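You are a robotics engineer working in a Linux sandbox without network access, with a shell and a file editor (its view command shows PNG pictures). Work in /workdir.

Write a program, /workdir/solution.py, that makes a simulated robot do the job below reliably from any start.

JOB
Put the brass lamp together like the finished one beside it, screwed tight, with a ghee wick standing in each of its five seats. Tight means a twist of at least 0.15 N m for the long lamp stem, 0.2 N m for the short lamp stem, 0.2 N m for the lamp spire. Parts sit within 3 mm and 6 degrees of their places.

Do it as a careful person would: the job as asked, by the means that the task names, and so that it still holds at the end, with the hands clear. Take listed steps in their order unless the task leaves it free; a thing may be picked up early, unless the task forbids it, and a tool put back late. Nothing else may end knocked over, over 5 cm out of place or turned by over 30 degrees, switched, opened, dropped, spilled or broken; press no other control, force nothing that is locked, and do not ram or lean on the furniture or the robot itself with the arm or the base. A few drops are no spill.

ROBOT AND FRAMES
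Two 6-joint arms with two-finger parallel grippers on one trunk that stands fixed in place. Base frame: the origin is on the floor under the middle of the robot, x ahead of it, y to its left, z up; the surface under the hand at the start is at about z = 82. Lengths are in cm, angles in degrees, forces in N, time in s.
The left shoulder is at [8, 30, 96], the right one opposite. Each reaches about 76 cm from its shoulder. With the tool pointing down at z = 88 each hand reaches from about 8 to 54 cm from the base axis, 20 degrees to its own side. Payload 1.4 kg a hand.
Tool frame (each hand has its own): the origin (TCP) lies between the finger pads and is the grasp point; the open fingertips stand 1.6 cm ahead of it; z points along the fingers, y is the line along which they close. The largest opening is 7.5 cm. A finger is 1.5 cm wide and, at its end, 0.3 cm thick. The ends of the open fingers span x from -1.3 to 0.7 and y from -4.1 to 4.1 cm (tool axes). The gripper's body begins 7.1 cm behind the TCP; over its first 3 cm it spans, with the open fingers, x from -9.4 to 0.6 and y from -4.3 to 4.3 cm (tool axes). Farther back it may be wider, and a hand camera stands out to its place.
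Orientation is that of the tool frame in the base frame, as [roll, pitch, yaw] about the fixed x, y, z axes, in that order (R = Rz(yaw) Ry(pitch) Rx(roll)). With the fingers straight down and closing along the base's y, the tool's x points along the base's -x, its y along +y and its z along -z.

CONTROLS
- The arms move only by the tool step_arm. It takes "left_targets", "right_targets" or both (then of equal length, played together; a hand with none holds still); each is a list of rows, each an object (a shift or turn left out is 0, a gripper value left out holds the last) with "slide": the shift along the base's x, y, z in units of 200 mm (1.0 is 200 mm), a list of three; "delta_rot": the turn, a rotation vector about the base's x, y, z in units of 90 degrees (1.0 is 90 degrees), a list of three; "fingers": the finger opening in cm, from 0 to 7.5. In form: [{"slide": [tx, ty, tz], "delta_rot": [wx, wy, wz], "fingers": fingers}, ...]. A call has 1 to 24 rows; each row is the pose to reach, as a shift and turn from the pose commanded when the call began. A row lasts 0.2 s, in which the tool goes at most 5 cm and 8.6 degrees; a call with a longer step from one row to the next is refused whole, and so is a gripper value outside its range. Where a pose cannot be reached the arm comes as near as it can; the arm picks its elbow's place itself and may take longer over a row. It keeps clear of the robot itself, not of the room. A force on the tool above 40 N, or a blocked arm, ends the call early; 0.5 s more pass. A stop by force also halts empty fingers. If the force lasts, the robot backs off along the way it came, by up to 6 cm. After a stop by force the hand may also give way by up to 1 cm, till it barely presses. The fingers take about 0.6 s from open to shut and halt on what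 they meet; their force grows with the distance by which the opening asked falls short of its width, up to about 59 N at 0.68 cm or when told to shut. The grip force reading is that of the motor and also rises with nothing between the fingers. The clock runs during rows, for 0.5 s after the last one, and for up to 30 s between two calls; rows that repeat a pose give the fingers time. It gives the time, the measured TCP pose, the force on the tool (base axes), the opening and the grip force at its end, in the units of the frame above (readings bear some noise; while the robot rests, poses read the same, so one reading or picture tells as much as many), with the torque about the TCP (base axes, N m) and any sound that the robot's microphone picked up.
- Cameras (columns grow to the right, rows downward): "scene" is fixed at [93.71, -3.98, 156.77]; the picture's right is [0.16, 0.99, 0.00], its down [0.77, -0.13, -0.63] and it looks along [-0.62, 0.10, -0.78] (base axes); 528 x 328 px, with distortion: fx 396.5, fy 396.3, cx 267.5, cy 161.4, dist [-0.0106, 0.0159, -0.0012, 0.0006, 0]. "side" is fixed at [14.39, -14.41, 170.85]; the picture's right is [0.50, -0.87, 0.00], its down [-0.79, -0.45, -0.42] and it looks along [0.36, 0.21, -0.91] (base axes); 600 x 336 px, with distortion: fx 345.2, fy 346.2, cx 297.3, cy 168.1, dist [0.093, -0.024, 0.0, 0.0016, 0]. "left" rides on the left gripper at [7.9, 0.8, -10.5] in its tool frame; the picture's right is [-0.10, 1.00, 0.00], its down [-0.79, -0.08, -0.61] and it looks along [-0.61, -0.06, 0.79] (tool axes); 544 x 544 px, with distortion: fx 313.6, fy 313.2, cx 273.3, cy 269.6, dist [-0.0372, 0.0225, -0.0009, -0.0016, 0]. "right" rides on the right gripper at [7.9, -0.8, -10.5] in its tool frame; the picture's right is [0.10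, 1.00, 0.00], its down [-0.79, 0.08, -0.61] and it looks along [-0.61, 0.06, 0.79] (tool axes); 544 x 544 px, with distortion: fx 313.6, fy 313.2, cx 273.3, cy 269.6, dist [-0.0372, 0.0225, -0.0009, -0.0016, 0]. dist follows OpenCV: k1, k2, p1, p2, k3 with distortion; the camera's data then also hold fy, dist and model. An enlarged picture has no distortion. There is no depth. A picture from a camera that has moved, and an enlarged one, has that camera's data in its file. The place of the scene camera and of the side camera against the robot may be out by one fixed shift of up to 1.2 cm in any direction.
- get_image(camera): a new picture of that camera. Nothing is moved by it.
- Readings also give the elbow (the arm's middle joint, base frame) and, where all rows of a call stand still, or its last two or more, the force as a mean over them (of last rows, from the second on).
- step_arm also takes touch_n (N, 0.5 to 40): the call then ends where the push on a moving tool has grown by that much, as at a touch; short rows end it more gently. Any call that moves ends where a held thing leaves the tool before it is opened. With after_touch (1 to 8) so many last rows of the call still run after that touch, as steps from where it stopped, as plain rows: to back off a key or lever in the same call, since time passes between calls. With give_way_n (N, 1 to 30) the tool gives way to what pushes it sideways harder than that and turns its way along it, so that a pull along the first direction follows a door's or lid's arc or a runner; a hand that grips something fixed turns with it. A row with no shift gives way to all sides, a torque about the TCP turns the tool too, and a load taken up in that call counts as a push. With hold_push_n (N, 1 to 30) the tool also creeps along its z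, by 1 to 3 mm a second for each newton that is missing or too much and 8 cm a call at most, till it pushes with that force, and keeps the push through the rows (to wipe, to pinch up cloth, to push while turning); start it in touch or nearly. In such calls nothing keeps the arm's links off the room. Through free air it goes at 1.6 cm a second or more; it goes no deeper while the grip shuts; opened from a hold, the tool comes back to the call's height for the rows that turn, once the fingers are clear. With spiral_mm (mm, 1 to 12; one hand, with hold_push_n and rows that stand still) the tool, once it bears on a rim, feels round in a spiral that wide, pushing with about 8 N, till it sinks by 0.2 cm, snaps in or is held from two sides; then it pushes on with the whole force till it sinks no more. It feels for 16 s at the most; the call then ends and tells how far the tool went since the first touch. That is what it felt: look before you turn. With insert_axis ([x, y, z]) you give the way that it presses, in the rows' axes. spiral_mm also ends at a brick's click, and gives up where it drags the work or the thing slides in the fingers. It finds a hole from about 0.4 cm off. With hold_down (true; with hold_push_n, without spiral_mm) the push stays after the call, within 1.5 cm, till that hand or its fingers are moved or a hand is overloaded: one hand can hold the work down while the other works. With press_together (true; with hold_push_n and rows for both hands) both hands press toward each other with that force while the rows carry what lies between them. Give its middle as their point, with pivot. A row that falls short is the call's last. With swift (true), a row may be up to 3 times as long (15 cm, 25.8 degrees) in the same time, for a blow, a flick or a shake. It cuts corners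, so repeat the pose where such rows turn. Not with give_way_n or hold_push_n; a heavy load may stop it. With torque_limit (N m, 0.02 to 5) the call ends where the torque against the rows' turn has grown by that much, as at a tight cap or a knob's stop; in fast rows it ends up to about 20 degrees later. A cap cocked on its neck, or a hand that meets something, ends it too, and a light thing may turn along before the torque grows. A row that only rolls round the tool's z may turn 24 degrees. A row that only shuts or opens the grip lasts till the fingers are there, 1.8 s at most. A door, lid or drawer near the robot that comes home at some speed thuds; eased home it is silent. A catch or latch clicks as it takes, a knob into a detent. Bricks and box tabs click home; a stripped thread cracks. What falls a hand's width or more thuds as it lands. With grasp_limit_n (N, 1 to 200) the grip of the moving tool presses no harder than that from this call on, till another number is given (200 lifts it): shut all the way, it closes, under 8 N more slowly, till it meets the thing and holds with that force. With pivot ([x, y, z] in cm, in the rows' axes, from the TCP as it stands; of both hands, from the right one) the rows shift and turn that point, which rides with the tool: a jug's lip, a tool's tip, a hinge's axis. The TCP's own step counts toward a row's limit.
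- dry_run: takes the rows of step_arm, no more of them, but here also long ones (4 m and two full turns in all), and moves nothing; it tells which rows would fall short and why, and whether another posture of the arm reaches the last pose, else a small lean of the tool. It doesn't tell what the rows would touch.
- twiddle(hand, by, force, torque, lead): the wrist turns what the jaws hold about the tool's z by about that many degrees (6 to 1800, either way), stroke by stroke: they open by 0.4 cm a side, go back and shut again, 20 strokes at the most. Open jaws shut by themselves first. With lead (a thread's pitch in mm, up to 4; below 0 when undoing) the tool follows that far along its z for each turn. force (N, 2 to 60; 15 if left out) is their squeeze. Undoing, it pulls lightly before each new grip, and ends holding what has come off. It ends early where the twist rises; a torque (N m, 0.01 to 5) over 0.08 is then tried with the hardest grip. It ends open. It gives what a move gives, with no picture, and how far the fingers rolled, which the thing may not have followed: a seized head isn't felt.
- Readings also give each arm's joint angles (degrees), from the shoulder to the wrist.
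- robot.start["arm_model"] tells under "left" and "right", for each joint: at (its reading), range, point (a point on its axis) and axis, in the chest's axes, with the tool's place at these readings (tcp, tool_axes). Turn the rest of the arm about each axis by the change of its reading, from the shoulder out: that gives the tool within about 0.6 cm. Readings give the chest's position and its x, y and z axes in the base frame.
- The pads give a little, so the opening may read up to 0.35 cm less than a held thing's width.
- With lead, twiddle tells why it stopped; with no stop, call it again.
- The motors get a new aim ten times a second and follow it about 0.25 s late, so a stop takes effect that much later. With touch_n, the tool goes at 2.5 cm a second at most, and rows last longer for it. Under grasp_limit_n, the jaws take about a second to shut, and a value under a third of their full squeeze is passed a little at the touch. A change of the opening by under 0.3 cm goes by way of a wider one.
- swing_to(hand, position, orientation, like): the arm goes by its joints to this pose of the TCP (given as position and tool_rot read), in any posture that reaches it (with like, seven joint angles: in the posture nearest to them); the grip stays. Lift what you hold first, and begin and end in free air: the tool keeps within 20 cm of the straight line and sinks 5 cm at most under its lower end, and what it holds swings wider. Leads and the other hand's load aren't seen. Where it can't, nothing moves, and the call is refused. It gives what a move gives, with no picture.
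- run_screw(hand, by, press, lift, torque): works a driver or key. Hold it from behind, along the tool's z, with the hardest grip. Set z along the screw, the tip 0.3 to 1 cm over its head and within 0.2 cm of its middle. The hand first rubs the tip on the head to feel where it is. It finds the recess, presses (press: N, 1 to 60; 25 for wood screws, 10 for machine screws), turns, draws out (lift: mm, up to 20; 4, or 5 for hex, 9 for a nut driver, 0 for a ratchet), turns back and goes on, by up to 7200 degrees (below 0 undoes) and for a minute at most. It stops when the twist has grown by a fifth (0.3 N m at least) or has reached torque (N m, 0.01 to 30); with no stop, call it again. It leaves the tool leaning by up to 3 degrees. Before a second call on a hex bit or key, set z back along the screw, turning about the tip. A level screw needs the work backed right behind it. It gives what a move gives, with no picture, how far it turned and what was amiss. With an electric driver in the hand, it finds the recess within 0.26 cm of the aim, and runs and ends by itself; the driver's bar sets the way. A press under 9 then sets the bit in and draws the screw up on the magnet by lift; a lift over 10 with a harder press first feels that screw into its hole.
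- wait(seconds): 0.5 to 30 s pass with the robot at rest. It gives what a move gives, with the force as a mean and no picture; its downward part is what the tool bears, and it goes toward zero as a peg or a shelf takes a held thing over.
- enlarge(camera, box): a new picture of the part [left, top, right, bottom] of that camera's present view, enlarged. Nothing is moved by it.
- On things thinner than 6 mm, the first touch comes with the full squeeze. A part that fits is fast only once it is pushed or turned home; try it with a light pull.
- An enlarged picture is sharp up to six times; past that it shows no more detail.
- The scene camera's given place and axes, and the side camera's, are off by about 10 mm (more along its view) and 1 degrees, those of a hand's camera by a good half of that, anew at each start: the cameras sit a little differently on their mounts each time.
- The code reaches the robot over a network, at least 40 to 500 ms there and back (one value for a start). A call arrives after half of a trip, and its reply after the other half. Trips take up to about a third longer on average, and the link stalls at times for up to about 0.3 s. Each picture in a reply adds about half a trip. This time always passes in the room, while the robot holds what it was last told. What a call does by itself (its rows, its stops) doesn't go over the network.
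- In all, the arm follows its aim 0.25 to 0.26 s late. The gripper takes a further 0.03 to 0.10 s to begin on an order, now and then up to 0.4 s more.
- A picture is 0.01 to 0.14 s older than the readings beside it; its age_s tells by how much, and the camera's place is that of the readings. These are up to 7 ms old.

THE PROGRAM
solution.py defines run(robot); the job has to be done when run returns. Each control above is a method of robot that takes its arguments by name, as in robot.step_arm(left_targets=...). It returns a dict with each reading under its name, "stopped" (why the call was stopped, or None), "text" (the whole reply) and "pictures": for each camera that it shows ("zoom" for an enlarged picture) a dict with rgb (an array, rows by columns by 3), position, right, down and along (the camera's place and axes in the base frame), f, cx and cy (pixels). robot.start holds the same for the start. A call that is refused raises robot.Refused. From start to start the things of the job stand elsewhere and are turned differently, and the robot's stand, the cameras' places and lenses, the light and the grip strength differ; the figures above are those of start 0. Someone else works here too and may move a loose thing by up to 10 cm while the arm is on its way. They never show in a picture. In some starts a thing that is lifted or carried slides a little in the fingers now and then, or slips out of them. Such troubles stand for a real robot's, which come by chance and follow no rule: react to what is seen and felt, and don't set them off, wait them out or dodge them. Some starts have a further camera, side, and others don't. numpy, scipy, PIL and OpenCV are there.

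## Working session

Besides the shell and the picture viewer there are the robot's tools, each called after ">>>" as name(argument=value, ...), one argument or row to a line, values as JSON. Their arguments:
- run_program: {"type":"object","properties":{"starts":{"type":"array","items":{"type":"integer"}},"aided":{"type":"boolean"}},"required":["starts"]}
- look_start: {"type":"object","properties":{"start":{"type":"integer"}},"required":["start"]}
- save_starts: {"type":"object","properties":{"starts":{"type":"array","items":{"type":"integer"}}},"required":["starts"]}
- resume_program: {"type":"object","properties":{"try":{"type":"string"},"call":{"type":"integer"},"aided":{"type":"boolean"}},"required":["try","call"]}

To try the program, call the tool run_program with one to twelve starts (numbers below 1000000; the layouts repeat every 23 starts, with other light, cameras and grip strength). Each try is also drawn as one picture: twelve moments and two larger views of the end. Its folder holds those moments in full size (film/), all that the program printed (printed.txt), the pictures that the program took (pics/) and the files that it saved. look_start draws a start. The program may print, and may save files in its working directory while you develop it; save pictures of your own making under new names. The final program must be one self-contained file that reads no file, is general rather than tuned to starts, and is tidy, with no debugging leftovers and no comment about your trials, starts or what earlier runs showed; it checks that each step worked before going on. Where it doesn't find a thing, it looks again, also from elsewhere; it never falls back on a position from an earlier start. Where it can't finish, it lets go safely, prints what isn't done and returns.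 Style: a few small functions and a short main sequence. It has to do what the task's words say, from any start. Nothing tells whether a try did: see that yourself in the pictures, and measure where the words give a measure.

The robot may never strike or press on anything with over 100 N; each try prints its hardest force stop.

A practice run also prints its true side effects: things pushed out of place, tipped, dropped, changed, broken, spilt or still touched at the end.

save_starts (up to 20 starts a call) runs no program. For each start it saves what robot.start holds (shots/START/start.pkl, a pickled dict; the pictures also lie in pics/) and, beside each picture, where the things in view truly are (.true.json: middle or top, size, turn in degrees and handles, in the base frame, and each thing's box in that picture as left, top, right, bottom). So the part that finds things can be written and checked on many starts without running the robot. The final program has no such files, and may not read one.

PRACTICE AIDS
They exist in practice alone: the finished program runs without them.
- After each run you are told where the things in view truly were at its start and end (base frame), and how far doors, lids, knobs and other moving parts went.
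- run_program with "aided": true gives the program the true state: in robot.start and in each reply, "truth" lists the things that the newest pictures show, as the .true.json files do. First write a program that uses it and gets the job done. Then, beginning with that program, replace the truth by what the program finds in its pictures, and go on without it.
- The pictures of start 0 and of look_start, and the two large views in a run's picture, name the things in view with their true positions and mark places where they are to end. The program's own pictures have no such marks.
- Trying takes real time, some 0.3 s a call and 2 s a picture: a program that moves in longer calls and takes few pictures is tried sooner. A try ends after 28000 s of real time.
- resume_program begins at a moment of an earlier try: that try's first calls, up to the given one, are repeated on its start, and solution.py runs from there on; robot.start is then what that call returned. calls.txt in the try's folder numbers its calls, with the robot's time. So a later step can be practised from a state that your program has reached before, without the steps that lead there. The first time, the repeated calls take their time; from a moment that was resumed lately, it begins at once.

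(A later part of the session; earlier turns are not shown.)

>>> run_program(
  starts=[14,36],
  aided=true,
)

```text
start 14: the program ran to its end; ended at 134 s after 98 calls; force stops 0; side effects: none; picture: runs/007_start14/film.png
truly, at the start (base frame, cm): lamp foot middle [46.4, 16.7, 84.2], turned -87.0 degrees; lamp collar middle [53.9, -14.8, 83.6], turned -3.0 degrees; oil dish middle [63.6, 2.5, 84.2], turned -97.0 degrees; ghee wick middle [42.7, 5.4, 84.5], turned 71.0 degrees; ghee wick middle [41.0, -0.4, 83.6], turned -159.0 degrees; ghee wick middle [44.0, -4.7, 84.5], turned 100.0 degrees; ghee wick middle [40.4, -9.1, 83.6], turned -13.0 degrees; ghee wick middle [47.0, -25.7, 83.6], turned -50.0 degrees; long lamp stem middle [48.2, 3.4, 87.7], turned -128.0 degrees; short lamp stem middle [60.7, 17.4, 86.3], turned -6.0 degrees; lamp spire middle [60.5, -10.2, 86.4], turned 89.0 degrees; finished brass lamp middle [58.9, 35.7, 95.1], turned -115.0 degrees; onion middle [58.0, -53.0, 85.9], turned -90.0 degrees; lamp board middle [56.5, -6.0, 82.4], turned -90.0 degrees; ginger root middle [51.0, -59.0, 83.4], turned -10.0 degrees; garlic bulb middle [61.0, -60.0, 84.6], turned -50.0 degrees
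truly, at the end (base frame, cm): lamp foot middle [46.4, 16.7, 84.2], turned -87.0 degrees; lamp collar middle [53.9, -14.8, 83.6], turned -3.0 degrees; oil dish middle [63.6, 2.5, 84.2], turned -97.0 degrees; ghee wick middle [42.7, 5.4, 84.5], turned 71.0 degrees; ghee wick middle [41.0, -0.4, 83.6], turned -159.0 degrees; ghee wick middle [44.0, -4.7, 84.5], turned 100.0 degrees; ghee wick middle [40.4, -9.1, 83.6], turned -13.0 degrees; ghee wick middle [47.0, -25.7, 83.6], turned -50.0 degrees; long lamp stem middle [48.2, 3.4, 87.7], turned -128.0 degrees; short lamp stem middle [60.7, 17.4, 86.3], turned -6.0 degrees; lamp spire middle [60.5, -10.2, 86.4], turned 89.0 degrees; finished brass lamp middle [58.9, 35.7, 95.1], turned -115.0 degrees; onion middle [58.0, -53.0, 85.9], turned -90.0 degrees; ginger root middle [51.0, -59.0, 83.4], turned -10.0 degrees; lamp board middle [56.5, -6.0, 82.4], turned -90.0 degrees
truly, parts that move: right burner knob turns from 0 (shut) to 180 (open) degrees: 0 at the start, 0 to 0 on the way, 0 at the end
left lag [0.3  0.69 0.58 0.97 0.6  0.18] sd [0.16 0.71 0.98 1.16 0.52 0.44]
 slow lag [0.17 0.61 0.62 0.57 0.48 0.35] sd [0.09 0.13 0.08 0.14 0.11 0.09]
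  settle [0.33 0.73] [0.31 0.52] [0.03 0.21] [0.14 0.2 ]
  settle [0.21 0.55] [0.07 0.41] [0.09 0.24] [0.09 0.1 ]
  settle [0.33 0.22] [0.09 0.14] [0.09 0.39] [0.02 0.14]
  settle [0.21 0.25] [0.27 0.25] [0.12 0.38] [0.12 0.13]
right lag [0.23 0.44 0.5  0.49 0.25 0.46] sd [0.39 0.28 0.33 0.46 0.75 0.2 ]
 slow lag [0.05 0.55 0.67 0.63 0.48 0.26] sd [0.13 0.1  0.11 0.12 0.15 0.12]
  settle [0.22 0.59] [0.05 0.1 ] [0.02 0.1 ] [0.02 0.24]
  settle [0.1  0.21] [0.15 0.18] [0.12 0.21] [0.06 0.21]
  settle [0.16 0.28] [0.11 0.14] [0.11 0.15] [0.11 0.26]
  settle [0.26 0.21] [0.65 1.21] [0.26 0.28] [0.14 0.3 ]

start 36: the program ran to its end; ended at 101 s after 98 calls; force stops 0; side effects: none; picture: runs/007_start36/film.png
truly, at the start (base frame, cm): lamp foot middle [46.2, 28.0, 84.2], turned -179.0 degrees; lamp collar middle [47.5, -9.0, 83.6], turned -90.0 degrees; oil dish middle [50.9, 2.8, 84.2], turned -70.0 degrees; ghee wick middle [30.5, 16.4, 83.6], turned 30.0 degrees; ghee wick middle [33.1, 7.6, 84.5], turned -33.0 degrees; ghee wick middle [29.3, -0.4, 83.6], turned -5.0 degrees; ghee wick middle [33.3, -7.3, 84.5], turned -105.0 degrees; ghee wick middle [36.8, -16.4, 82.8], turned 169.0 degrees; long lamp stem middle [56.5, -9.8, 87.7], turned -90.0 degrees; short lamp stem middle [36.1, 19.7, 86.3], turned 177.0 degrees; lamp spire middle [36.4, 13.9, 85.5], turned -98.0 degrees; onion middle [48.0, -48.0, 85.9], turned -90.0 degrees; finished brass lamp middle [51.7, 50.1, 95.1], turned -62.0 degrees; ginger root middle [41.0, -54.0, 83.4], turned -10.0 degrees; garlic bulb middle [51.0, -55.0, 84.6], turned -50.0 degrees; lamp board middle [46.5, -1.0, 82.4], turned -90.0 degrees
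truly, at the end (base frame, cm): lamp foot middle [46.2, 28.0, 84.2], turned -179.0 degrees; lamp collar middle [47.5, -9.0, 83.6], turned -90.0 degrees; oil dish middle [50.9, 2.8, 84.2], turned -70.0 degrees; ghee wick middle [30.5, 16.4, 83.6], turned 30.0 degrees; ghee wick middle [33.1, 7.6, 84.5], turned -33.0 degrees; ghee wick middle [29.3, -0.4, 83.6], turned -5.0 degrees; ghee wick middle [33.3, -7.3, 84.5], turned -105.0 degrees; ghee wick middle [36.8, -16.4, 82.8], turned 169.0 degrees; long lamp stem middle [56.5, -9.8, 87.7], turned -90.0 degrees; short lamp stem middle [36.1, 19.7, 86.3], turned 177.0 degrees; lamp spire middle [36.4, 13.9, 85.5], turned -98.0 degrees; onion middle [48.0, -48.0, 85.9], turned -90.0 degrees; ginger root middle [41.0, -54.0, 83.4], turned -10.0 degrees; finished brass lamp middle [51.7, 50.1, 95.1], turned -62.0 degrees; garlic bulb middle [51.0, -55.0, 84.6], turned -50.0 degrees; lamp board middle [46.5, -1.0, 82.4], turned -90.0 degrees
truly, parts that move: right burner knob turns from 0 (shut) to 180 (open) degrees: 0 at the start, 0 to 0 on the way, 0 at the end
left lag [0.25 0.63 0.54 0.6  0.31 0.32] sd [0.25 0.14 0.16 0.22 0.36 0.24]
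 slow lag [0.27 0.6  0.61 0.59 0.26 0.37] sd [0.05 0.09 0.11 0.13 0.11 0.12]
  settle [0.26 0.58] [0.66 0.6 ] [0.13 0.21] [0.22 0.42]
  settle [0.04 0.21] [0.07 0.13] [0.07 0.33] [0.02 0.13]
  settle [0.1  0.27] [0.19 0.42] [0.13 0.21] [0.13 0.27]
  settle [0.17 0.32] [0.19 0.2 ] [0.21 0.4 ] [0.23 0.32]
right lag [0.08 0.44 0.44 0.62 0.09 0.48] sd [0.25 0.44 0.37 0.42 0.7  0.18]
 slow lag [0.22 0.69 0.65 0.49 0.4  0.44] sd [0.05 0.08 0.1  0.13 0.1  0.06]
  settle [0.34 0.47] [0.21 0.23] [0.29 0.51] [0.11 0.13]
  settle [0.08 0.38] [0.05 0.18] [0.09 0.2 ] [0.08 0.24]
  settle [0.12 0.56] [0.14 0.14] [0.09 0.31] [0.17 0.34]
  settle [0.09 0.44] [0.07 0.1 ] [0.25 0.4 ] [0.11 0.22]
```

```bash
cd /workdir/dev; ls -la . src; cat src/a_geometry.py src/b_parts.py
```

```text
.:
total 83716
drwxr-xr-x 4 agent agent     4096 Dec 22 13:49 .
drwxr-xr-x 7 agent agent     4096 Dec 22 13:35 ..
drwxr-xr-x 2 agent agent     4096 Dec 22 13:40 __pycache__
-rwxr-xr-x 1 agent agent      149 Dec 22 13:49 build.sh
-rw-r--r-- 1 agent agent     2123 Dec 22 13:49 dbg.py
-rw-r--r-- 1 agent agent     1594 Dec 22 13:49 exp1.py
-rw-r--r-- 1 agent agent     6389 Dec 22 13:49 geom_old.py
-rw-r--r-- 1 agent agent     3991 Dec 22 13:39 lib0.py
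-rw-r--r-- 1 agent agent      421 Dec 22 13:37 mont.py
-rw-r--r-- 1 agent agent 42808225 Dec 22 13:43 poses.pkl
-rw-r--r-- 1 agent agent 42808259 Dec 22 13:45 poses2.pkl
-rw-r--r-- 1 agent agent     1329 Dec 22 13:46 prof.json
-rw-r--r-- 1 agent agent     1499 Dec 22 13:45 prof_new.json
-rw-r--r-- 1 agent agent      456 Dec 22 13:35 reach.py
-rw-r--r-- 1 agent agent     1734 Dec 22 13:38 rect.py
drwxr-xr-x 2 agent agent     4096 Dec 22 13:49 src
-rw-r--r-- 1 agent agent      572 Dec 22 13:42 t1.py
-rw-r--r-- 1 agent agent      622 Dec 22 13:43 t2.py
-rw-r--r-- 1 agent agent     1006 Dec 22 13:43 t3.py
-rw-r--r-- 1 agent agent     5225 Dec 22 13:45 t4.py
-rw-r--r-- 1 agent agent     1554 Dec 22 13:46 t5.py
-rw-r--r-- 1 agent agent     3834 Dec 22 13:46 t6.py
-rw-r--r-- 1 agent agent     8355 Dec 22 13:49 v0.py

src:
total 36
drwxr-xr-x 2 agent agent 4096 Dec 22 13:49 .
drwxr-xr-x 4 agent agent 4096 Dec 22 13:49 ..
-rw-r--r-- 1 agent agent 8123 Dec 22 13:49 a_geometry.py
-rw-r--r-- 1 agent agent 2821 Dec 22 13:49 b_parts.py
-rw-r--r-- 1 agent agent 8143 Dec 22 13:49 c_vision.py
-rw-r--r-- 1 agent agent 7909 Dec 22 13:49 d_arm.py
import functools
import itertools

import cv2
import numpy as np
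from scipy.optimize import least_squares
from scipy.spatial import ConvexHull
from scipy.spatial.transform import Rotation

UP = np.array([0.0, 0.0, 1.0])


# ---------------------------------------------------------------- geometry (cm, degrees)

def norm(v):
    return np.linalg.norm(v, axis=-1)


def unit(v):
    return v / np.maximum(norm(v), 1e-9)[..., None]


def dot(a, b):
    return np.einsum("...i,...i->...", a, b)


def turn(vector):
    return Rotation.from_rotvec(vector, degrees=True).as_matrix()


def turn_vector(matrix):
    return Rotation.from_matrix(matrix).as_rotvec(degrees=True)


def turn_between(a, b):
    """The shortest turn, as a vector, that takes direction a to direction b."""
    axis = np.cross(a, b)
    return unit(axis) * np.degrees(np.arctan2(norm(axis), a @ b))


def bearing(v):
    return np.degrees(np.arctan2(v[1], v[0]))


def pose(place=(0, 0, 0), axes=np.eye(3)):
    T = np.eye(4)
    T[:3, :3], T[:3, 3] = axes, place
    return T


def inverse(T):
    return pose(-T[:3, 3] @ T[:3, :3], T[:3, :3].T)


def outer(T, points):
    return np.asarray(points, float) @ T[:3, :3].T + T[:3, 3]


def inner(T, points):
    return (points - T[:3, 3]) @ T[:3, :3]


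def moved(T, shift=(0, 0, 0), by=(0, 0, 0), about=None):
    """Pose T turned about a point (its own origin by default), then shifted."""
    about = T[:3, 3] if about is None else about
    R = turn(by)
    return pose(about + R @ (T[:3, 3] - about) + shift, R @ T[:3, :3])


def difference(goal, T):
    return goal[:3, 3] - T[:3, 3], turn_vector(goal[:3, :3] @ T[:3, :3].T)


def ring(r, z, angles):
    return np.stack(np.broadcast_arrays(r * np.cos(angles), r * np.sin(angles), z), -1)


def joined(rows):
    return tuple(np.concatenate(column) for column in zip(*rows))


class Lathe:
    """A turned solid, given by its (radius, height) profile with the material on the left."""

    def __init__(self, *profile):
        self.profile = np.array(profile, float)
        self.start, self.span = self.profile[:-1], np.diff(self.profile, axis=0)
        self.normal = unit(self.span[:, ::-1] * [1, -1])
        counts = np.ceil(norm(self.span) / 0.16).astype(int)
        self.band = np.repeat(np.arange(len(counts)), counts)
        share = np.concatenate([(np.arange(n) + 0.5) / n for n in counts])
        self.flank = self.start[self.band] + share[:, None] * self.span[self.band]
        counts = np.minimum(self.start[:, 0] * 36, 120).astype(int)
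        self.corner = np.repeat(np.arange(len(counts)), counts)
        self.angle = np.concatenate([np.linspace(0, 2 * np.pi, n, endpoint=False) for n in counts])
        self.skin = np.vstack([ring(r, z, np.linspace(0, 2 * np.pi, 2 + int(7 * r))) for r, z in
                               [*self.start, *self.flank[::7]]])

    def flank_edges(self, eye):
        (r, z), (nr, nz) = self.flank.T, self.normal[self.band].T
        cosine = (nr * r + nz * (z - eye[2])) / (nr * norm(eye[:2]) + 1e-9)
        seen = np.tile(np.flatnonzero(abs(cosine) < 0.97), 2)
        sign = np.repeat([1, -1], len(seen) // 2)
        angle = np.arctan2(eye[1], eye[0]) + sign * np.arccos(cosine[seen])
        return ring(r[seen], z[seen], angle), ring(nr[seen], nz[seen], angle), np.ones(len(seen), bool)

    def corner_edges(self, eye):
        points = ring(*self.start[self.corner].T, self.angle)
        before, after = self.normal[self.corner - 1], self.normal[self.corner]
        facing = [dot(ring(*n.T, self.angle), eye - points) > 0 for n in (before, after)]
        convex = before[:, 0] * after[:, 1] > before[:, 1] * after[:, 0]
        rim = (facing[0] != facing[1]) & convex
        seen = rim | (facing[0] & facing[1] & (dot(before, after) < 0.72))
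        across = unit(np.cross(ring(1, 0, self.angle + np.pi / 2), eye - points))
        across *= np.where(dot(across, ring(*(before + after).T, self.angle)) < 0, -1, 1)[:, None]
        return points[seen], across[seen], rim[seen]

    def edges(self, eye):
        """Edge points as seen from eye, their outward directions, and which lie on a silhouette."""
        return joined([self.flank_edges(eye), self.corner_edges(eye)])

    def hides(self, points, eye):
        p, d = points, unit(eye - points)
        nr, nz = self.normal.T
        level = dot(self.normal, self.start) - nz * p[:, 2:]
        a = nr ** 2 * (1 - d[:, 2:] ** 2) - (nz * d[:, 2:]) ** 2 + 1e-12
        b = nr ** 2 * dot(p[:, :2], d[:, :2])[:, None] + level * nz * d[:, 2:]
        c = nr ** 2 * dot(p[:, :2], p[:, :2])[:, None] - level ** 2
        root = np.sqrt(np.maximum(b * b - a * c, 0))
        t = np.stack([-b - root, -b + root]) / a
        hit = p[:, None] + t[..., None] * d[:, None]
        off = np.stack([np.hypot(hit[..., 0], hit[..., 1]), hit[..., 2]], -1) - self.start
        share = dot(off, self.span) / dot(self.span, self.span)
        real = (abs(dot(off, self.normal)) < 1e-3) & (abs(share - 0.5) <= 0.5)
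        return (real & (t > 0.12) & (t < norm(eye - points)[:, None])).any((0, 2))


class Block:
    """A convex solid, given by its corners."""

    def __init__(self, corners):
        self.skin = np.array(corners, float)
        self.planes = np.unique(ConvexHull(self.skin).equations.round(5), axis=0)

    def distance(self, points):
        return (points @ self.planes[:, :3].T + self.planes[:, 3]).max(-1)

    def hides(self, points, eye):
        height = points @ self.planes[:, :3].T + self.planes[:, 3]
        slope = (eye - points) @ self.planes[:, :3].T + 1e-12
        enter = np.where(slope < 0, -height / slope, 0).max(1)
        leave = np.where(slope > 0, -height / slope, 1).min(1)
        return np.maximum(enter, 0) < np.minimum(leave, 1)


class Wire:
    """A thin edge through the given points; outward is away from inside."""

    def __init__(self, points, inside):
        points = np.array(points, float)
        length = np.r_[0, np.cumsum(norm(np.diff(points, axis=0)))]
        self.skin = np.stack([np.interp(np.arange(0, length[-1], 0.15), length, x) for x in points.T], 1)
        self.along, self.inside = np.gradient(self.skin, axis=0), np.array(inside, float)

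    def edges(self, eye):
        across = unit(np.cross(self.along, eye - self.skin))
        across *= np.sign(dot(across, self.skin - self.inside).sum())
        return self.skin, across, np.ones(len(across), bool)

    def hides(self, points, eye):
        return np.zeros(len(points), bool)


def box(xs, ys, zs):
    return Block(list(itertools.product(xs, ys, zs)))


class Thing:
    """A rigid thing at pose T, made of (solid, offset) pieces."""

    def __init__(self, kind, T, pieces=None):
        self.kind, self.T, self.pieces = kind, T, pieces or PIECES[kind]

    @property
    def place(self):
        return self.T[:3, 3]

    @property
    def axis(self):
        return self.T[:3, 2]

    @property
    def tilt(self):
        return norm(turn_between(self.axis, UP))

    def at(self, height):
        return self.place + height * self.axis

    def skin(self):
        return outer(self.T, np.vstack([solid.skin + offset for solid, offset in self.pieces]))

    def edges(self, eye):
        rows = [(offset, *solid.edges(inner(self.T, eye) - offset)) for solid, offset in self.pieces]
        points, across, rim = joined([(p + offset, a, r) for offset, p, a, r in rows])
        return outer(self.T, points), across @ self.T[:3, :3].T, rim

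    def hides(self, points, eye):
        points, eye = inner(self.T, points), inner(self.T, eye)
        rays, hidden = unit(points - eye), np.zeros(len(points), bool)
        for solid, offset in self.pieces:
            middle, radius = bounds(solid)
            toward = middle + offset - eye
            near = ~hidden & (toward @ toward - (rays @ toward) ** 2 < radius ** 2)
            if near.any():
                hidden[near] = solid.hides(points[near] - offset, eye - offset)
        return hidden


@functools.cache
def bounds(solid):
    middle = (solid.skin.min(0) + solid.skin.max(0)) / 2
    return middle, norm(solid.skin - middle).max() + 0.1


# ---------------------------------------------------------------- the parts

COUNTER, BOARD_THICKNESS, BOARD_HALF = 82.0, 0.9, np.array([14.0, 12.5])
ORIGIN = np.zeros(3)
SEATS = ring(4.62, 0.62, np.radians(np.arange(0, 360, 72)))
SPOUT = np.arange(-13, 14.0)
SHAPES = {
    "foot": Lathe((0, 0), (5.58, 0), (5.58, .31), (5.2, .4), (5.1, .83), (3.41, 1.28), (3.27, 1.61),
                  (2.04, 2.1), (1.55, 2.8), (1.68, 2.95), (1.58, 3.14), (.38, 3.14), (.38, 4.15),
                  (.24, 4.4), (0, 4.4)),
    "long stem": Lathe((0, 0), (1.47, 0), (1.47, .3), (1.15, .86), (1.27, 1.23), (1.69, 1.81), (1.81, 2.31),
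                       (1.86, 2.84), (1.77, 3.2), (1.28, 4.09), (1.04, 4.78), (.93, 5.63), (1.31, 5.92),
                       (.97, 6.6), (1.4, 6.97), (.37, 6.97), (.37, 9.51), (.24, 9.7), (0, 9.7)),
    "collar": Lathe((.5, 0), (1.53, 0), (2.55, .33), (2.65, .58), (2.59, 1.11), (1.34, 1.5), (.59, 1.5), (.5, 0)),
    "short stem": Lathe((0, 0), (1.37, 0), (1.37, .31), (1.04, .72), (1.27, 1.45), (1.26, 2.73), (.97, 3.54),
                        (1.17, 4.14), (1.44, 4.46), (1.8, 4.71), (.39, 4.71), (.39, 8.28), (.23, 8.6), (0, 8.6)),
    "dish": Lathe((.43, 0), (4.19, 0), (6.35, .65), (6.92, 1.65), (6.59, 1.65), (6.01, .65), (1.23, .65),
                  (1.23, 2.6), (.43, 2.6), (.43, 0)),
    "spire": Lathe((0, 0), (1.24, 0), (1.24, .32), (.88, .69), (1.36, 1.45), (1.52, 2.04), (1.52, 2.88),
                   (1.35, 3.27), (.83, 4.08), (.57, 4.58), (.73, 5.05), (.65, 5.3), (.39, 5.8), (.09, 7), (0, 7)),
    "wick": Lathe((0, 0), (1.07, 0), (1.07, 1.32), (.39, 1.97), (.3, 1.97), (.1, 3.3), (0, 3.3)),
    "seat": Lathe((1.46, 0), (1.36, .33), (1.27, 0), (1.46, 0)),
    "board": Wire([(*BOARD_HALF * c, BOARD_THICKNESS) for c in ((1, 1), (-1, 1), (-1, -1), (1, -1), (1, 1))],
                  (0, 0, BOARD_THICKNESS)),
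}
PIECES = {kind: [(shape, ORIGIN)] for kind, shape in SHAPES.items()}
PIECES["dish"] += [(SHAPES["seat"], seat) for seat in SEATS]
PIECES["dish"] += [(Wire(ring(6.92 + 1.38 * np.exp(-(SPOUT / 6.3) ** 2), 1.68, np.radians(SPOUT + a)), (0, 0, 1.68)),
                    ORIGIN) for a in range(0, 360, 72)]

# Height of each part's underside in the lamp, from the bottom up.
LEVEL = {"foot": 0.0, "long stem": 3.2, "collar": 10.22, "short stem": 11.74, "dish": 16.56, "spire": 19.18}
# Where the fingers take each part: height above its underside, and its width there.
GRIP = {"long stem": (2.7, 3.8), "collar": (0.85, 5.4), "short stem": (2.15, 2.6), "dish": (2.0, 2.5),
        "spire": (2.45, 3.1), "wick": (1.0, 2.2)}


def lamp_pieces(kinds):
    return [(solid, offset + LEVEL[kind] * UP) for kind in kinds for solid, offset in PIECES[kind]]


PIECES["finished lamp"] = lamp_pieces(LEVEL) + [(SHAPES["wick"], seat + LEVEL["dish"] * UP) for seat in SEATS]
```

```bash
cd /workdir/dev; cat src/c_vision.py src/d_arm.py
```

```text
# ---------------------------------------------------------------- fitting shapes to pictures

class Camera:
    def __init__(self, T):
        self.T = T


def given_pose(picture):
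    axes = np.array([picture[key] for key in ("right", "down", "along")]).T
    return pose(picture["position"], Rotation.from_matrix(axes).as_matrix())


def sample(image, pixels):
    grid = pixels.astype(np.float32).reshape(len(pixels), -1, 2)
    return cv2.remap(image, grid, None, cv2.INTER_LINEAR).reshape(pixels.shape[:-1] + image.shape[2:])


class View:
    """A picture without distortion, its camera, and the robot's links that may hide things in it."""

    def __init__(self, picture, camera, links=()):
        self.camera, self.links, self.rgb = camera, list(links), picture["rgb"]
        self.f, self.centre = picture["f"], np.array([picture["cx"], picture["cy"]])
        self.size, self.fields = np.array(self.rgb.shape[1::-1]), {}
        if "dist" in picture:
            lens, ideal = (np.array([[self.f, 0, self.centre[0]], [0, fy, self.centre[1]], [0, 0, 1]])
                           for fy in (picture["fy"], self.f))
            grid = cv2.initUndistortRectifyMap(lens, np.array(picture["dist"], float), None, ideal,
                                               self.rgb.shape[1::-1], cv2.CV_32FC1)
            self.rgb = cv2.remap(self.rgb, *grid, cv2.INTER_CUBIC, borderMode=cv2.BORDER_REPLICATE)
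        r, g, b = cv2.GaussianBlur(self.rgb.astype(np.float32), (0, 0), 0.9).transpose(2, 0, 1)
        yellow, red = (g - b) / (r + 25), (r - g) / (r + 25)
        self.gold = np.clip((yellow - np.maximum(0.8 * red, 0.08) + np.maximum(yellow - 0.3, 0) - 0.04) / 0.24, 0, 1)
        self.tone = np.dstack([0.2 * (r + g + b), 0.5 * (r + g) - b, r - g])
        self.slopes = [cv2.Sobel(self.tone, -1, *order, scale=1 / 8) for order in ((1, 0), (0, 1))]

    @property
    def eye(self):
        return self.camera.T[:3, 3]

    def project(self, points):
        p = inner(self.camera.T, points)
        return self.centre + self.f * p[..., :2] / np.maximum(p[..., 2:], 0.1)

    def shows(self, points, things=()):
        pixels = self.project(points)
        seen = ((pixels > 3) & (pixels < self.size - 4)).all(1)
        for thing in [*self.links, *things]:
            if seen.any():
                seen[seen] = ~thing.hides(points[seen], self.eye)
        return seen

    def edges(self, thing, others=()):
        """The thing's edge points in sight; their outward directions in space and in pixels a cm."""
        points, across, rim = thing.edges(self.eye)
        seen = self.shows(points + 0.015 * across, {thing, *others})
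        points, across = points[seen], across[seen]
        return points, across, (self.project(points + 0.01 * across) - self.project(points)) * 100, rim[seen]

    def field(self, blur):
        """Blurred maps of the edges' direction and of the way in which the picture turns golden."""
        if blur not in self.fields:
            gx, gy = self.slopes
            xx, yy, xy = dot(gx, gx), dot(gy, gy), dot(gx, gy)
            lines = cv2.GaussianBlur(np.dstack([xx - yy, 2 * xy]) / (xx + yy + 9)[..., None], (0, 0), blur)
            rise = np.dstack(np.gradient(cv2.GaussianBlur(self.gold, (0, 0), blur))[::-1]) * blur * 2.5
            self.fields[blur] = np.dstack([lines, rise / np.sqrt(dot(rise, rise) + 0.15)[..., None]])
        return self.fields[blur]

    def agreement(self, points, outward, rim, blur):
        """How well each of many placings of the same edge points suits the picture, point by point."""
        x, y = unit(outward).T
        return dot(sample(self.field(blur), self.project(points)), np.c_[x * x - y * y, 2 * x * y, -x * rim, -y * rim])

    def offsets(self, points, outward, rim, reach):
        """Pixels from each edge point to the best edge within reach, and how clear that edge is."""
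        steps, across = np.arange(-reach - 1, reach + 2), unit(outward)[:, None, None]
        along = across[..., ::-1] * [1, -1]
        grid = self.project(points)[:, None, None] + steps[:, None, None] * across + np.c_[[-1.5, 0, 1.5]] * along
        slope = np.stack([sample(s, grid).mean(2) for s in self.slopes], -1)
        crossing = dot(slope, across)
        strength = norm(crossing)
        value = np.maximum(strength - norm(dot(slope, along)) - 0.5 * rim[:, None] * crossing[..., 1], 0)
        peak = (strength[:, 1:-1] >= strength[:, :-2]) & (strength[:, 1:-1] > strength[:, 2:])
        score = peak * (value / (value + 6) * np.exp(-0.5 * (steps / reach) ** 2))[:, 1:-1]
        rows, best = np.arange(len(points)), score.argmax(1)
        a, b, c = (strength[rows, best + k] for k in range(3))
        return steps[best + 1] + np.clip(0.5 * (a - c) / np.minimum(a - 2 * b + c, -1e-6), -0.5, 0.5), score[rows, best]


def search(views, things, mover, spread, blurs=(8, 8, 6, 4, 3, 2), others=()):
    """Coarse fit: moves a thing or a camera, within spread (shift, turn), to where the outlines agree best."""
    rng, spread = np.random.default_rng(0), np.array(spread, float)
    start, best, cover = mover.T, np.zeros(6), np.eye(6)
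    for blur in blurs:
        trials = np.vstack([best, rng.multivariate_normal(best, cover, 1200)])
        poses = np.tile(start, (len(trials), 1, 1))
        poses[:, :3, :3] = turn((trials * spread)[:, 3:]) @ start[:3, :3]
        poses[:, :3, 3] += (trials * spread)[:, :3]
        change = poses @ inverse(mover.T) if mover in things else mover.T @ np.linalg.inv(poses)
        scores = [np.zeros((len(trials), 1))]
        for view in views:
            points, _, outward, rim = joined([view.edges(thing, others) for thing in things])
            some = rng.permutation(np.flatnonzero(rim | ~rim.any()))[:300]
            if len(some):
                placed = points[some] @ change[:, :3, :3].transpose(0, 2, 1) + change[:, None, :3, 3]
                scores.append(view.agreement(placed, outward[some], rim[some], blur))
        top = trials[np.argsort(0.002 * dot(trials, trials) - np.hstack(scores).mean(1))[:30]]
        best, cover = top[:5].mean(0), 1.2 * np.cov(top.T) + 4e-4 * np.eye(6)
        mover.T = moved(start, *np.split(best * spread, 2))


def refine(views, things, free, reaches=(6, 4, 3, 2, 2), others=()):
    """Fine fit of everything in free, a dict from thing or camera to its spread (shift, turn)."""
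    spread = np.maximum(np.concatenate(list(free.values())), 1e-4)
    total = np.zeros(len(spread))
    for reach in reaches:
        normal, pull = np.diag(spread ** -2.0), -total / spread ** 2
        for view, thing in itertools.product(views, things):
            if thing not in free and view.camera not in free:
                continue
            points, across, outward, rim = view.edges(thing, [*things, *others])
            if len(points) < 8:
                continue
            off, clear = view.offsets(points, outward, rim, reach)
            weight = clear / (1 + (off / (0.35 * reach)) ** 2) * np.where(rim, 1, 0.5) / reach ** 2
            slope = np.hstack([((mover is thing) - (mover is view.camera)) * norm(outward)[:, None]
                               * np.c_[across, np.radians(np.cross(points - mover.T[:3, 3], across))] for mover in free])
            normal += slope.T @ (slope * weight[:, None])
            pull += slope.T @ (off * weight)
        step = np.linalg.solve(normal, pull)
        total += step
        for mover, change in zip(free, step.reshape(-1, 2, 3)):
            mover.T = moved(mover.T, *change)


def match(views, thing, others=()):
    """The share of the thing's outline in sight that lies on an edge; None if hardly any is in sight."""
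    hits = []
    for view in views:
        points, _, outward, rim = view.edges(thing, others)
        if rim.sum() >= 12:
            off, clear = view.offsets(points[rim], outward[rim], rim[rim], 4)
            hits += list((clear > 0.25) & (abs(off) < 0.9 + 0.035 * norm(outward[rim])))
    return np.mean(hits) if hits else None


def spread(shift, tilt, lift=None, spin=0):
    return np.array([shift, shift, shift if lift is None else lift, tilt, tilt, spin], float)


# ---------------------------------------------------------------- the arms

JOINT_LOW, JOINT_HIGH = np.array([-140, -88, 28, -88, -88, -118]), np.array([140, 118, 172, 88, 88, 118])
JOINT_PLACES = [(0, 0, 0), (2, 0, 0), (0, 0, 26.4), (-6, 0, 24.5), (0, 0, 7.4), (0, 0, 0)]
JOINT_AXES = np.array([(0, 0, 1), (0, 1, 0), (0, 1, 0), (0, 1, 0), (-1, 0, 0), (0, 0, 1)])
WRIST_TO_TOOL = np.array([4.4, 0, 16.63])
WIDE_OPEN = 7.5
FINGER_OUTLINE = np.array([(-4.6, 0, -4.1), (-2.1, 0, -0.3), (-0.6, 0, 1.5), (0.52, 0, 1.53), (0.57, 0.27, 1.54),
                           (0.58, 0.75, -1.18), (0.57, 1.42, -2.78), (0.67, 2.22, -4.96), (0.66, 2.51, -6.44)])
# Cross-sections of a finger: z, least x, thickness.
FINGER_SECTIONS = [(1.6, -0.6, 0.3), (-1.2, -2.7, 0.8), (-5.0, -5.4, 2.25), (-7.1, -9.4, 2.6)]
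FINGERS = {side: [(Block([(x, side * y, z) for z, back, thick in pair for x in (back, 0.65) for y in (0, thick)]), ORIGIN)
                  for pair in itertools.pairwise(FINGER_SECTIONS)] for side in (1, -1)}
PALM = [(box((-9.4, 0.7), (-4.8, 4.8), (-10.3, -7.1)), ORIGIN), (box((-7.4, -1.4), (-3, 3), (-20, -10)), ORIGIN)]
LINKS = {1: box((-4, 4), (-4.5, 4.5), (0, 30)), 2: box((-9.5, 0), (-4, 4), (0, 28)), 3: box((-10, 3.5), (-4.5, 4.5), (-3, 11))}


def link_poses(q):
    """The poses of the six links and of the tool, from the shoulder."""
    steps = [pose(place, axes) for place, axes in zip(JOINT_PLACES, turn(JOINT_AXES * q[:, None]))]
    return list(itertools.accumulate([*steps, pose(WRIST_TO_TOOL)], np.matmul))


def solve_joints(T):
    """Joint angles for a tool pose given from the shoulder; out of reach, the elbow comes out straight."""
    wrist, z = outer(T, -WRIST_TO_TOOL), T[:3, 2]
    out = unit(wrist * [1, 1, 0])
    side = np.array([-out[1], out[0], 0])
    hand = np.arctan2(z[2], z @ out)
    r, h = wrist @ out - 2 - 7.4 * np.cos(hand), wrist[2] - 7.4 * np.sin(hand)
    upper = np.arctan2(h, r) + np.arccos(min(1, (r * r + h * h + 60.71) / (52.8 * np.hypot(r, h))))
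    fore = np.arctan2(h - 26.4 * np.sin(upper), r - 26.4 * np.cos(upper)) - np.arctan2(6, 24.5)
    return np.degrees([np.arctan2(out[1], out[0]), np.pi / 2 - upper, upper - fore, fore - hand,
                       np.arcsin(z @ side), np.arctan2(T[:3, 0] @ side, T[:3, 1] @ side)])


def leeway(q):
    return min((q - JOINT_LOW).min(), (JOINT_HIGH - q).min())


def tool_axes(heading, lean):
    """Fingers that point down, leaning by lean toward heading, and close level."""
    return turn(heading * UP) @ turn([0, 180 - lean, 0])


class Arm:
    """One arm, with what the pictures have told of the difference between its readings and the truth."""

    def __init__(self, robot, name):
        self.robot, self.name, self.side = robot, name, 1 if name == "left" else -1
        self.shoulder, self.zeros, self.tip = pose((6, 30 * self.side, 96)), np.zeros(6), np.eye(4)
        self.lag, self.slack = np.array([0.25, 0.35, 0.35, 0.5, 0.5, 0.5]), np.zeros(6)
        self.load = self.hold = None
        self.note(robot.start)
        self.mount = Camera(inverse(self.T) @ given_pose(robot.start["pictures"][name]))
        lens = [(x, y, z) for x in (-1.4, 1.4) for y in (-1.4, 1.4) for z in (-2.6, 0.2)]
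        stalk = [(x, 0.6 * self.side + y, z + dz) for x, z in ((-2, -13), (8, -12)) for y in (-.9, .9) for dz in (-1, 1)]
        self.palm = PALM + [(Block(outer(self.mount.T, lens)), ORIGIN), (Block(stalk), ORIGIN)]

    def note(self, reply):
        axes = Rotation.from_euler("xyz", reply[self.name + "_tool_rot"], degrees=True).as_matrix()
        self.q = solve_joints(pose(np.subtract(reply[self.name + "_position"], (6, 30 * self.side, 96)), axes))
        self.width = reply[self.name + "_width"]
        self.force, self.moment = (np.array(reply[self.name + key]) for key in ("_contact_force", "_moment"))
        if self.load:
            self.load.T = self.T @ self.hold

    @property
    def T(self):
        return self.pose_at(self.q)

    def pose_at(self, q):
        return self.shoulder @ link_poses(q + self.zeros)[-1] @ self.tip

    def joints_for(self, T):
        return solve_joints(inverse(self.shoulder) @ T @ inverse(self.tip)) - self.zeros

    def heading_to(self, point):
        return bearing(point - self.shoulder[:3, 3])

    def links(self, q=None, width=None):
        """The two fingers, the palm with its camera, and the arm's links."""
        poses = [self.shoulder @ T for T in link_poses((self.q if q is None else q) + self.zeros)]
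        tool, half = poses[-1] @ self.tip, (self.width if width is None else width) / 2
        return ([Thing("finger", tool @ pose((0, side * half, 0)), FINGERS[side]) for side in FINGERS]
                + [Thing("palm", tool, self.palm)] + [Thing("link", poses[i], [(LINKS[i], ORIGIN)]) for i in LINKS])

    def calibrate(self, sights):
        """Fits the joints' zeros and the shoulder's pose to (joint angles, true tool pose) pairs."""
        prior = np.array([0.7, 0.7, 0.7, 4, 4, 4, 2, 2, 1, 0.6, 0.6, 0.6, 0.07, 0.07, 0.07, 0.3, 0.3, 0.3])

        def misfit(x):
            self.zeros, self.tip = x[:6], pose(x[12:15], turn(x[15:]))
            self.shoulder = pose(x[6:9] + (6, 30 * self.side, 96), turn(x[9:12]))
            errors = [np.concatenate(difference(T, self.pose_at(q))) / spread(0.08, 0.2, spin=0.2) for q, T in sights]
            return np.concatenate([x / prior, *errors])

        return abs(misfit(least_squares(misfit, np.zeros(18), loss="soft_l1", f_scale=2).x)).max()

    def send(self, targets, widths=None, **options):
        """Plays joint targets, one a row, counted from where the joints now stand."""
        base, before, stopped = self.q, self.q, None
        for first in range(0, len(targets), 24):
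            rows, begin = [], link_poses(base)[-1]
            for i, base in enumerate(targets[first:first + 24], first):
                shift, by = difference(link_poses(base)[-1], begin)
                rows.append({"slide": (shift / 20).tolist(), "delta_rot": (by / 90).tolist()})
                if widths is not None:
                    rows[-1]["fingers"] = float(np.broadcast_to(widths, len(targets))[i])
            reply = self.robot.step_arm(**{self.name + "_targets": rows}, **options)
            self.note(reply)
            if stopped := reply["stopped"]:
                break
        self.behind = np.zeros(6) if stopped else self.slack + base - self.q
        self.slack = np.clip(self.behind, -self.lag, self.lag)
        return stopped

    def follow(self, path, pace=1.0, width=None, **options):
        """Goes through the joint angles of path, leading each joint by what its friction holds back."""
        targets, lead, last = [], self.slack, self.q
        for q in path:
            poses = [link_poses(last + (q - last) * share)[-1] for share in np.linspace(0, 1, 5)]
            rate = max(max(norm(d) / 3.5, norm(w) / 6.5) for d, w in itertools.starmap(difference, itertools.pairwise(poses)))
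            lead = lead + np.clip(abs(q - last) / 0.1 - 0.3, 0, 1) * (np.sign(q - last) * self.lag - lead)
            targets += list(np.linspace(last, q, 2 + int(4 * rate / pace))[1:] + lead - self.slack)
            last = q
        return self.send(targets, width, **options)

    def glide(self, T, **options):
        """Goes straight to a pose."""
        start, (shift, by) = self.T, difference(T, self.T)
        shares = np.linspace(0, 1, 2 + int(max(norm(shift) / 3, norm(by) / 6)))[1:]
        return self.follow([self.joints_for(moved(start, s * shift, s * by)) for s in shares], **options)

    def settle(self, T, within=0.08, tries=4):
        for _ in range(tries):
            shift, by = difference(T, self.T)
            if (norm(shift) < within and norm(by) < 12 * within) or self.glide(T, pace=0.4):
                break

    def fingers(self, width, **options):
        self.send([self.q], min(width, WIDE_OPEN), **options)
```

```bash
cd /workdir/dev; cat dbg.py exp1.py build.sh; cat /workdir/tab.py; python3 /workdir/tab.py
```

```text
# ---- development only
import pickle, time
np.set_printoptions(precision=2, suppress=True, linewidth=220)
NAMES={'lamp foot':'foot','lamp collar':'collar','oil dish':'dish','ghee wick':'wick','long lamp stem':'long stem','short lamp stem':'short stem','lamp spire':'spire','finished brass lamp':'finished lamp','lamp board':'board'}
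def truth_things(truth):
    out=[]
    for t in truth:
        if t['name'] in NAMES and t['tilt']==0:
            k=NAMES[t['name']]; T=pose([*t['centre'][:2],t['foot_top_z'][0]],turn([0,0,t['yaw']]))
            if k in('dish','finished lamp'): T=T@pose([0,.7,0],turn([0,0,-90]))
            if k=='board': T=T@pose([0,0,0],turn([0,0,90]))
            out.append(Thing(k,T))
    return out
def draw(v,things,S=1):
    im=cv2.resize(np.ascontiguousarray(v.rgb[...,::-1]),None,fx=S,fy=S,interpolation=cv2.INTER_CUBIC)
    for t in things:
        P,m,o,rim=v.edges(t,things)
        for (x,y),r in zip((v.project(P)+.5)*S-.5,rim): cv2.circle(im,(int(x*8),int(y*8)),5,(255,0,0) if r else (255,0,255),-1,cv2.LINE_AA,3)
    return im
def mont(ims,cols,f='/workdir/pics/m.png'):
    h=max(i.shape[0] for i in ims); w=max(i.shape[1] for i in ims)
    W=np.zeros((h*((len(ims)+cols-1)//cols),w*cols,3),'u1')
    for k,i in enumerate(ims): W[k//cols*h:k//cols*h+i.shape[0],k%cols*w:k%cols*w+i.shape[1]]=i
    cv2.imwrite(f,W)
class Spy:
    def __init__(s,r): s.r=r; s.start=r.start; s.Refused=r.Refused; s.n=0; s.now=dict(r.start)
    def __getattr__(s,name):
        if name.startswith('__'): raise AttributeError(name)
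        def f(**k):
            s.n+=1; a=getattr(s.r,name)(**k); s.now.update(a)
            if a.get('stopped'): print(f'[{s.n}] STOPPED',a['stopped'])
            extra=[l for l in a.get('text','').split('\n') if not l.startswith(('left','right','time','chest','taken')) and 'f, cx' not in l]
            if extra: print(f'[{s.n}] TEXT',extra)
            return a
        return f
    def __getstate__(s): return {'n':s.n}
    def true(s,kind): return [(t['centre'],t['yaw'],t['tilt'],t['foot_top_z'][0]) for t in s.now.get('truth',[]) if NAMES.get(t['name'])==kind]

def run(robot):
    robot=Spy(robot)
    th=truth_things(robot.start['truth'])
    rng=np.random.default_rng(1)
    for name in ('left','right'):
        a=Arm(robot,name); sg=a.side
        a.glide(moved(a.T,[-4,0,10]))
        lag=a.lag; a.lag=np.full(6,1e-9); a.slack*=0
        e=np.zeros(6); E=[]
        for i in range(10):
            T=pose([rng.uniform(30,46),sg*rng.uniform(8,20),rng.uniform(97,104)],tool_axes(-sg*20+rng.uniform(-35,35),rng.uniform(25,55)))
            q0=a.q; q=a.joints_for(T); a.follow([q]); e=e+a.behind; E.append((np.sign(q-q0),e,abs(q-q0)>3))
        S,E,ok=map(np.array,zip(*E))
        hi=[E[(S[:,j]>0)&ok[:,j],j] for j in range(6)]; lo=[E[(S[:,j]<0)&ok[:,j],j] for j in range(6)]
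        a.lag=np.array([(h.mean()-l.mean())/2 for h,l in zip(hi,lo)])
        print(name,'lag',a.lag,'sd',np.array([(h.std()+l.std())/2 for h,l in zip(hi,lo)]))
        T=pose([42,sg*15,99],tool_axes(-sg*20,45)); a.glide(T)
        lag=a.lag; a.lag=np.full(6,1e-9); a.slack*=0; e=np.zeros(6); E=[]
        for s in [1]*8+[-1]*12:
            a.send([a.q+.25*s*np.array([1,1,-1,1,1,1])]); e=e+a.behind; E.append(e)
        E=np.array(E); print(' slow lag',abs(E[4:8].mean(0)-E[-4:].mean(0))/2,'sd',(E[4:8].std(0)+E[-4:].std(0))/2)
        a.lag=abs(E[4:8].mean(0)-E[-4:].mean(0))/2
        for i in range(4):
            T=moved(T,rng.normal(0,.3,3)); o=[]
            for k in range(4):
                a.glide(T,pace=.4); o.append(np.concatenate(norm(np.array(difference(T,a.T)))[None]))
            print('  settle',*o)
        a.glide(pose([28,sg*32,100],tool_axes(0,20)))
#!/bin/bash
cd /workdir/dev; cat src/[a-z]_*.py "$@" > /workdir/solution.py; python3 -c "import sys; sys.path.insert(0,'/workdir'); import solution"
import json,glob,pickle
short={'lamp foot':'foot','lamp collar':'collar','oil dish':'dish','ghee wick':'w','long lamp stem':'long','short lamp stem':'short','lamp spire':'spire','finished brass lamp':'FIN','lamp board':'board'}
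other=set()
for s in range(23):
    T={}
    for f in glob.glob(f'shots/{s}/pics/*.true.json'):
        for t in json.load(open(f))['things']:
            if t['name'] in short: T[(t['name'],tuple(t['centre']))]=t
            else: other.add(t['name'])
    d=pickle.load(open(f'shots/{s}/start.pkl','rb'))
    print('==',s,'side' in d['pictures'], d['left_position'],d['right_position'],d['chest position'][2])
    print('  ', '; '.join(f"{short[t['name']]} {t['centre'][0]},{t['centre'][1]},{t['foot_top_z'][0]}"+(f" TILT{t['tilt']} yaw{t['yaw']} z{t['centre'][2]}" if t['tilt'] else '')+(f" yaw{t['yaw']}" if t['name']=='oil dish' else '') for t in T.values()))
print(other)Traceback (most recent call last):
  File "/workdir/tab.py", line 10, in <module>
    d=pickle.load(open(f'shots/{s}/start.pkl','rb'))
                  ~~~~^^^^^^^^^^^^^^^^^^^^^^^^^^^^^
FileNotFoundError: [Errno 2] No such file or directory: 'shots/0/start.pkl'
```

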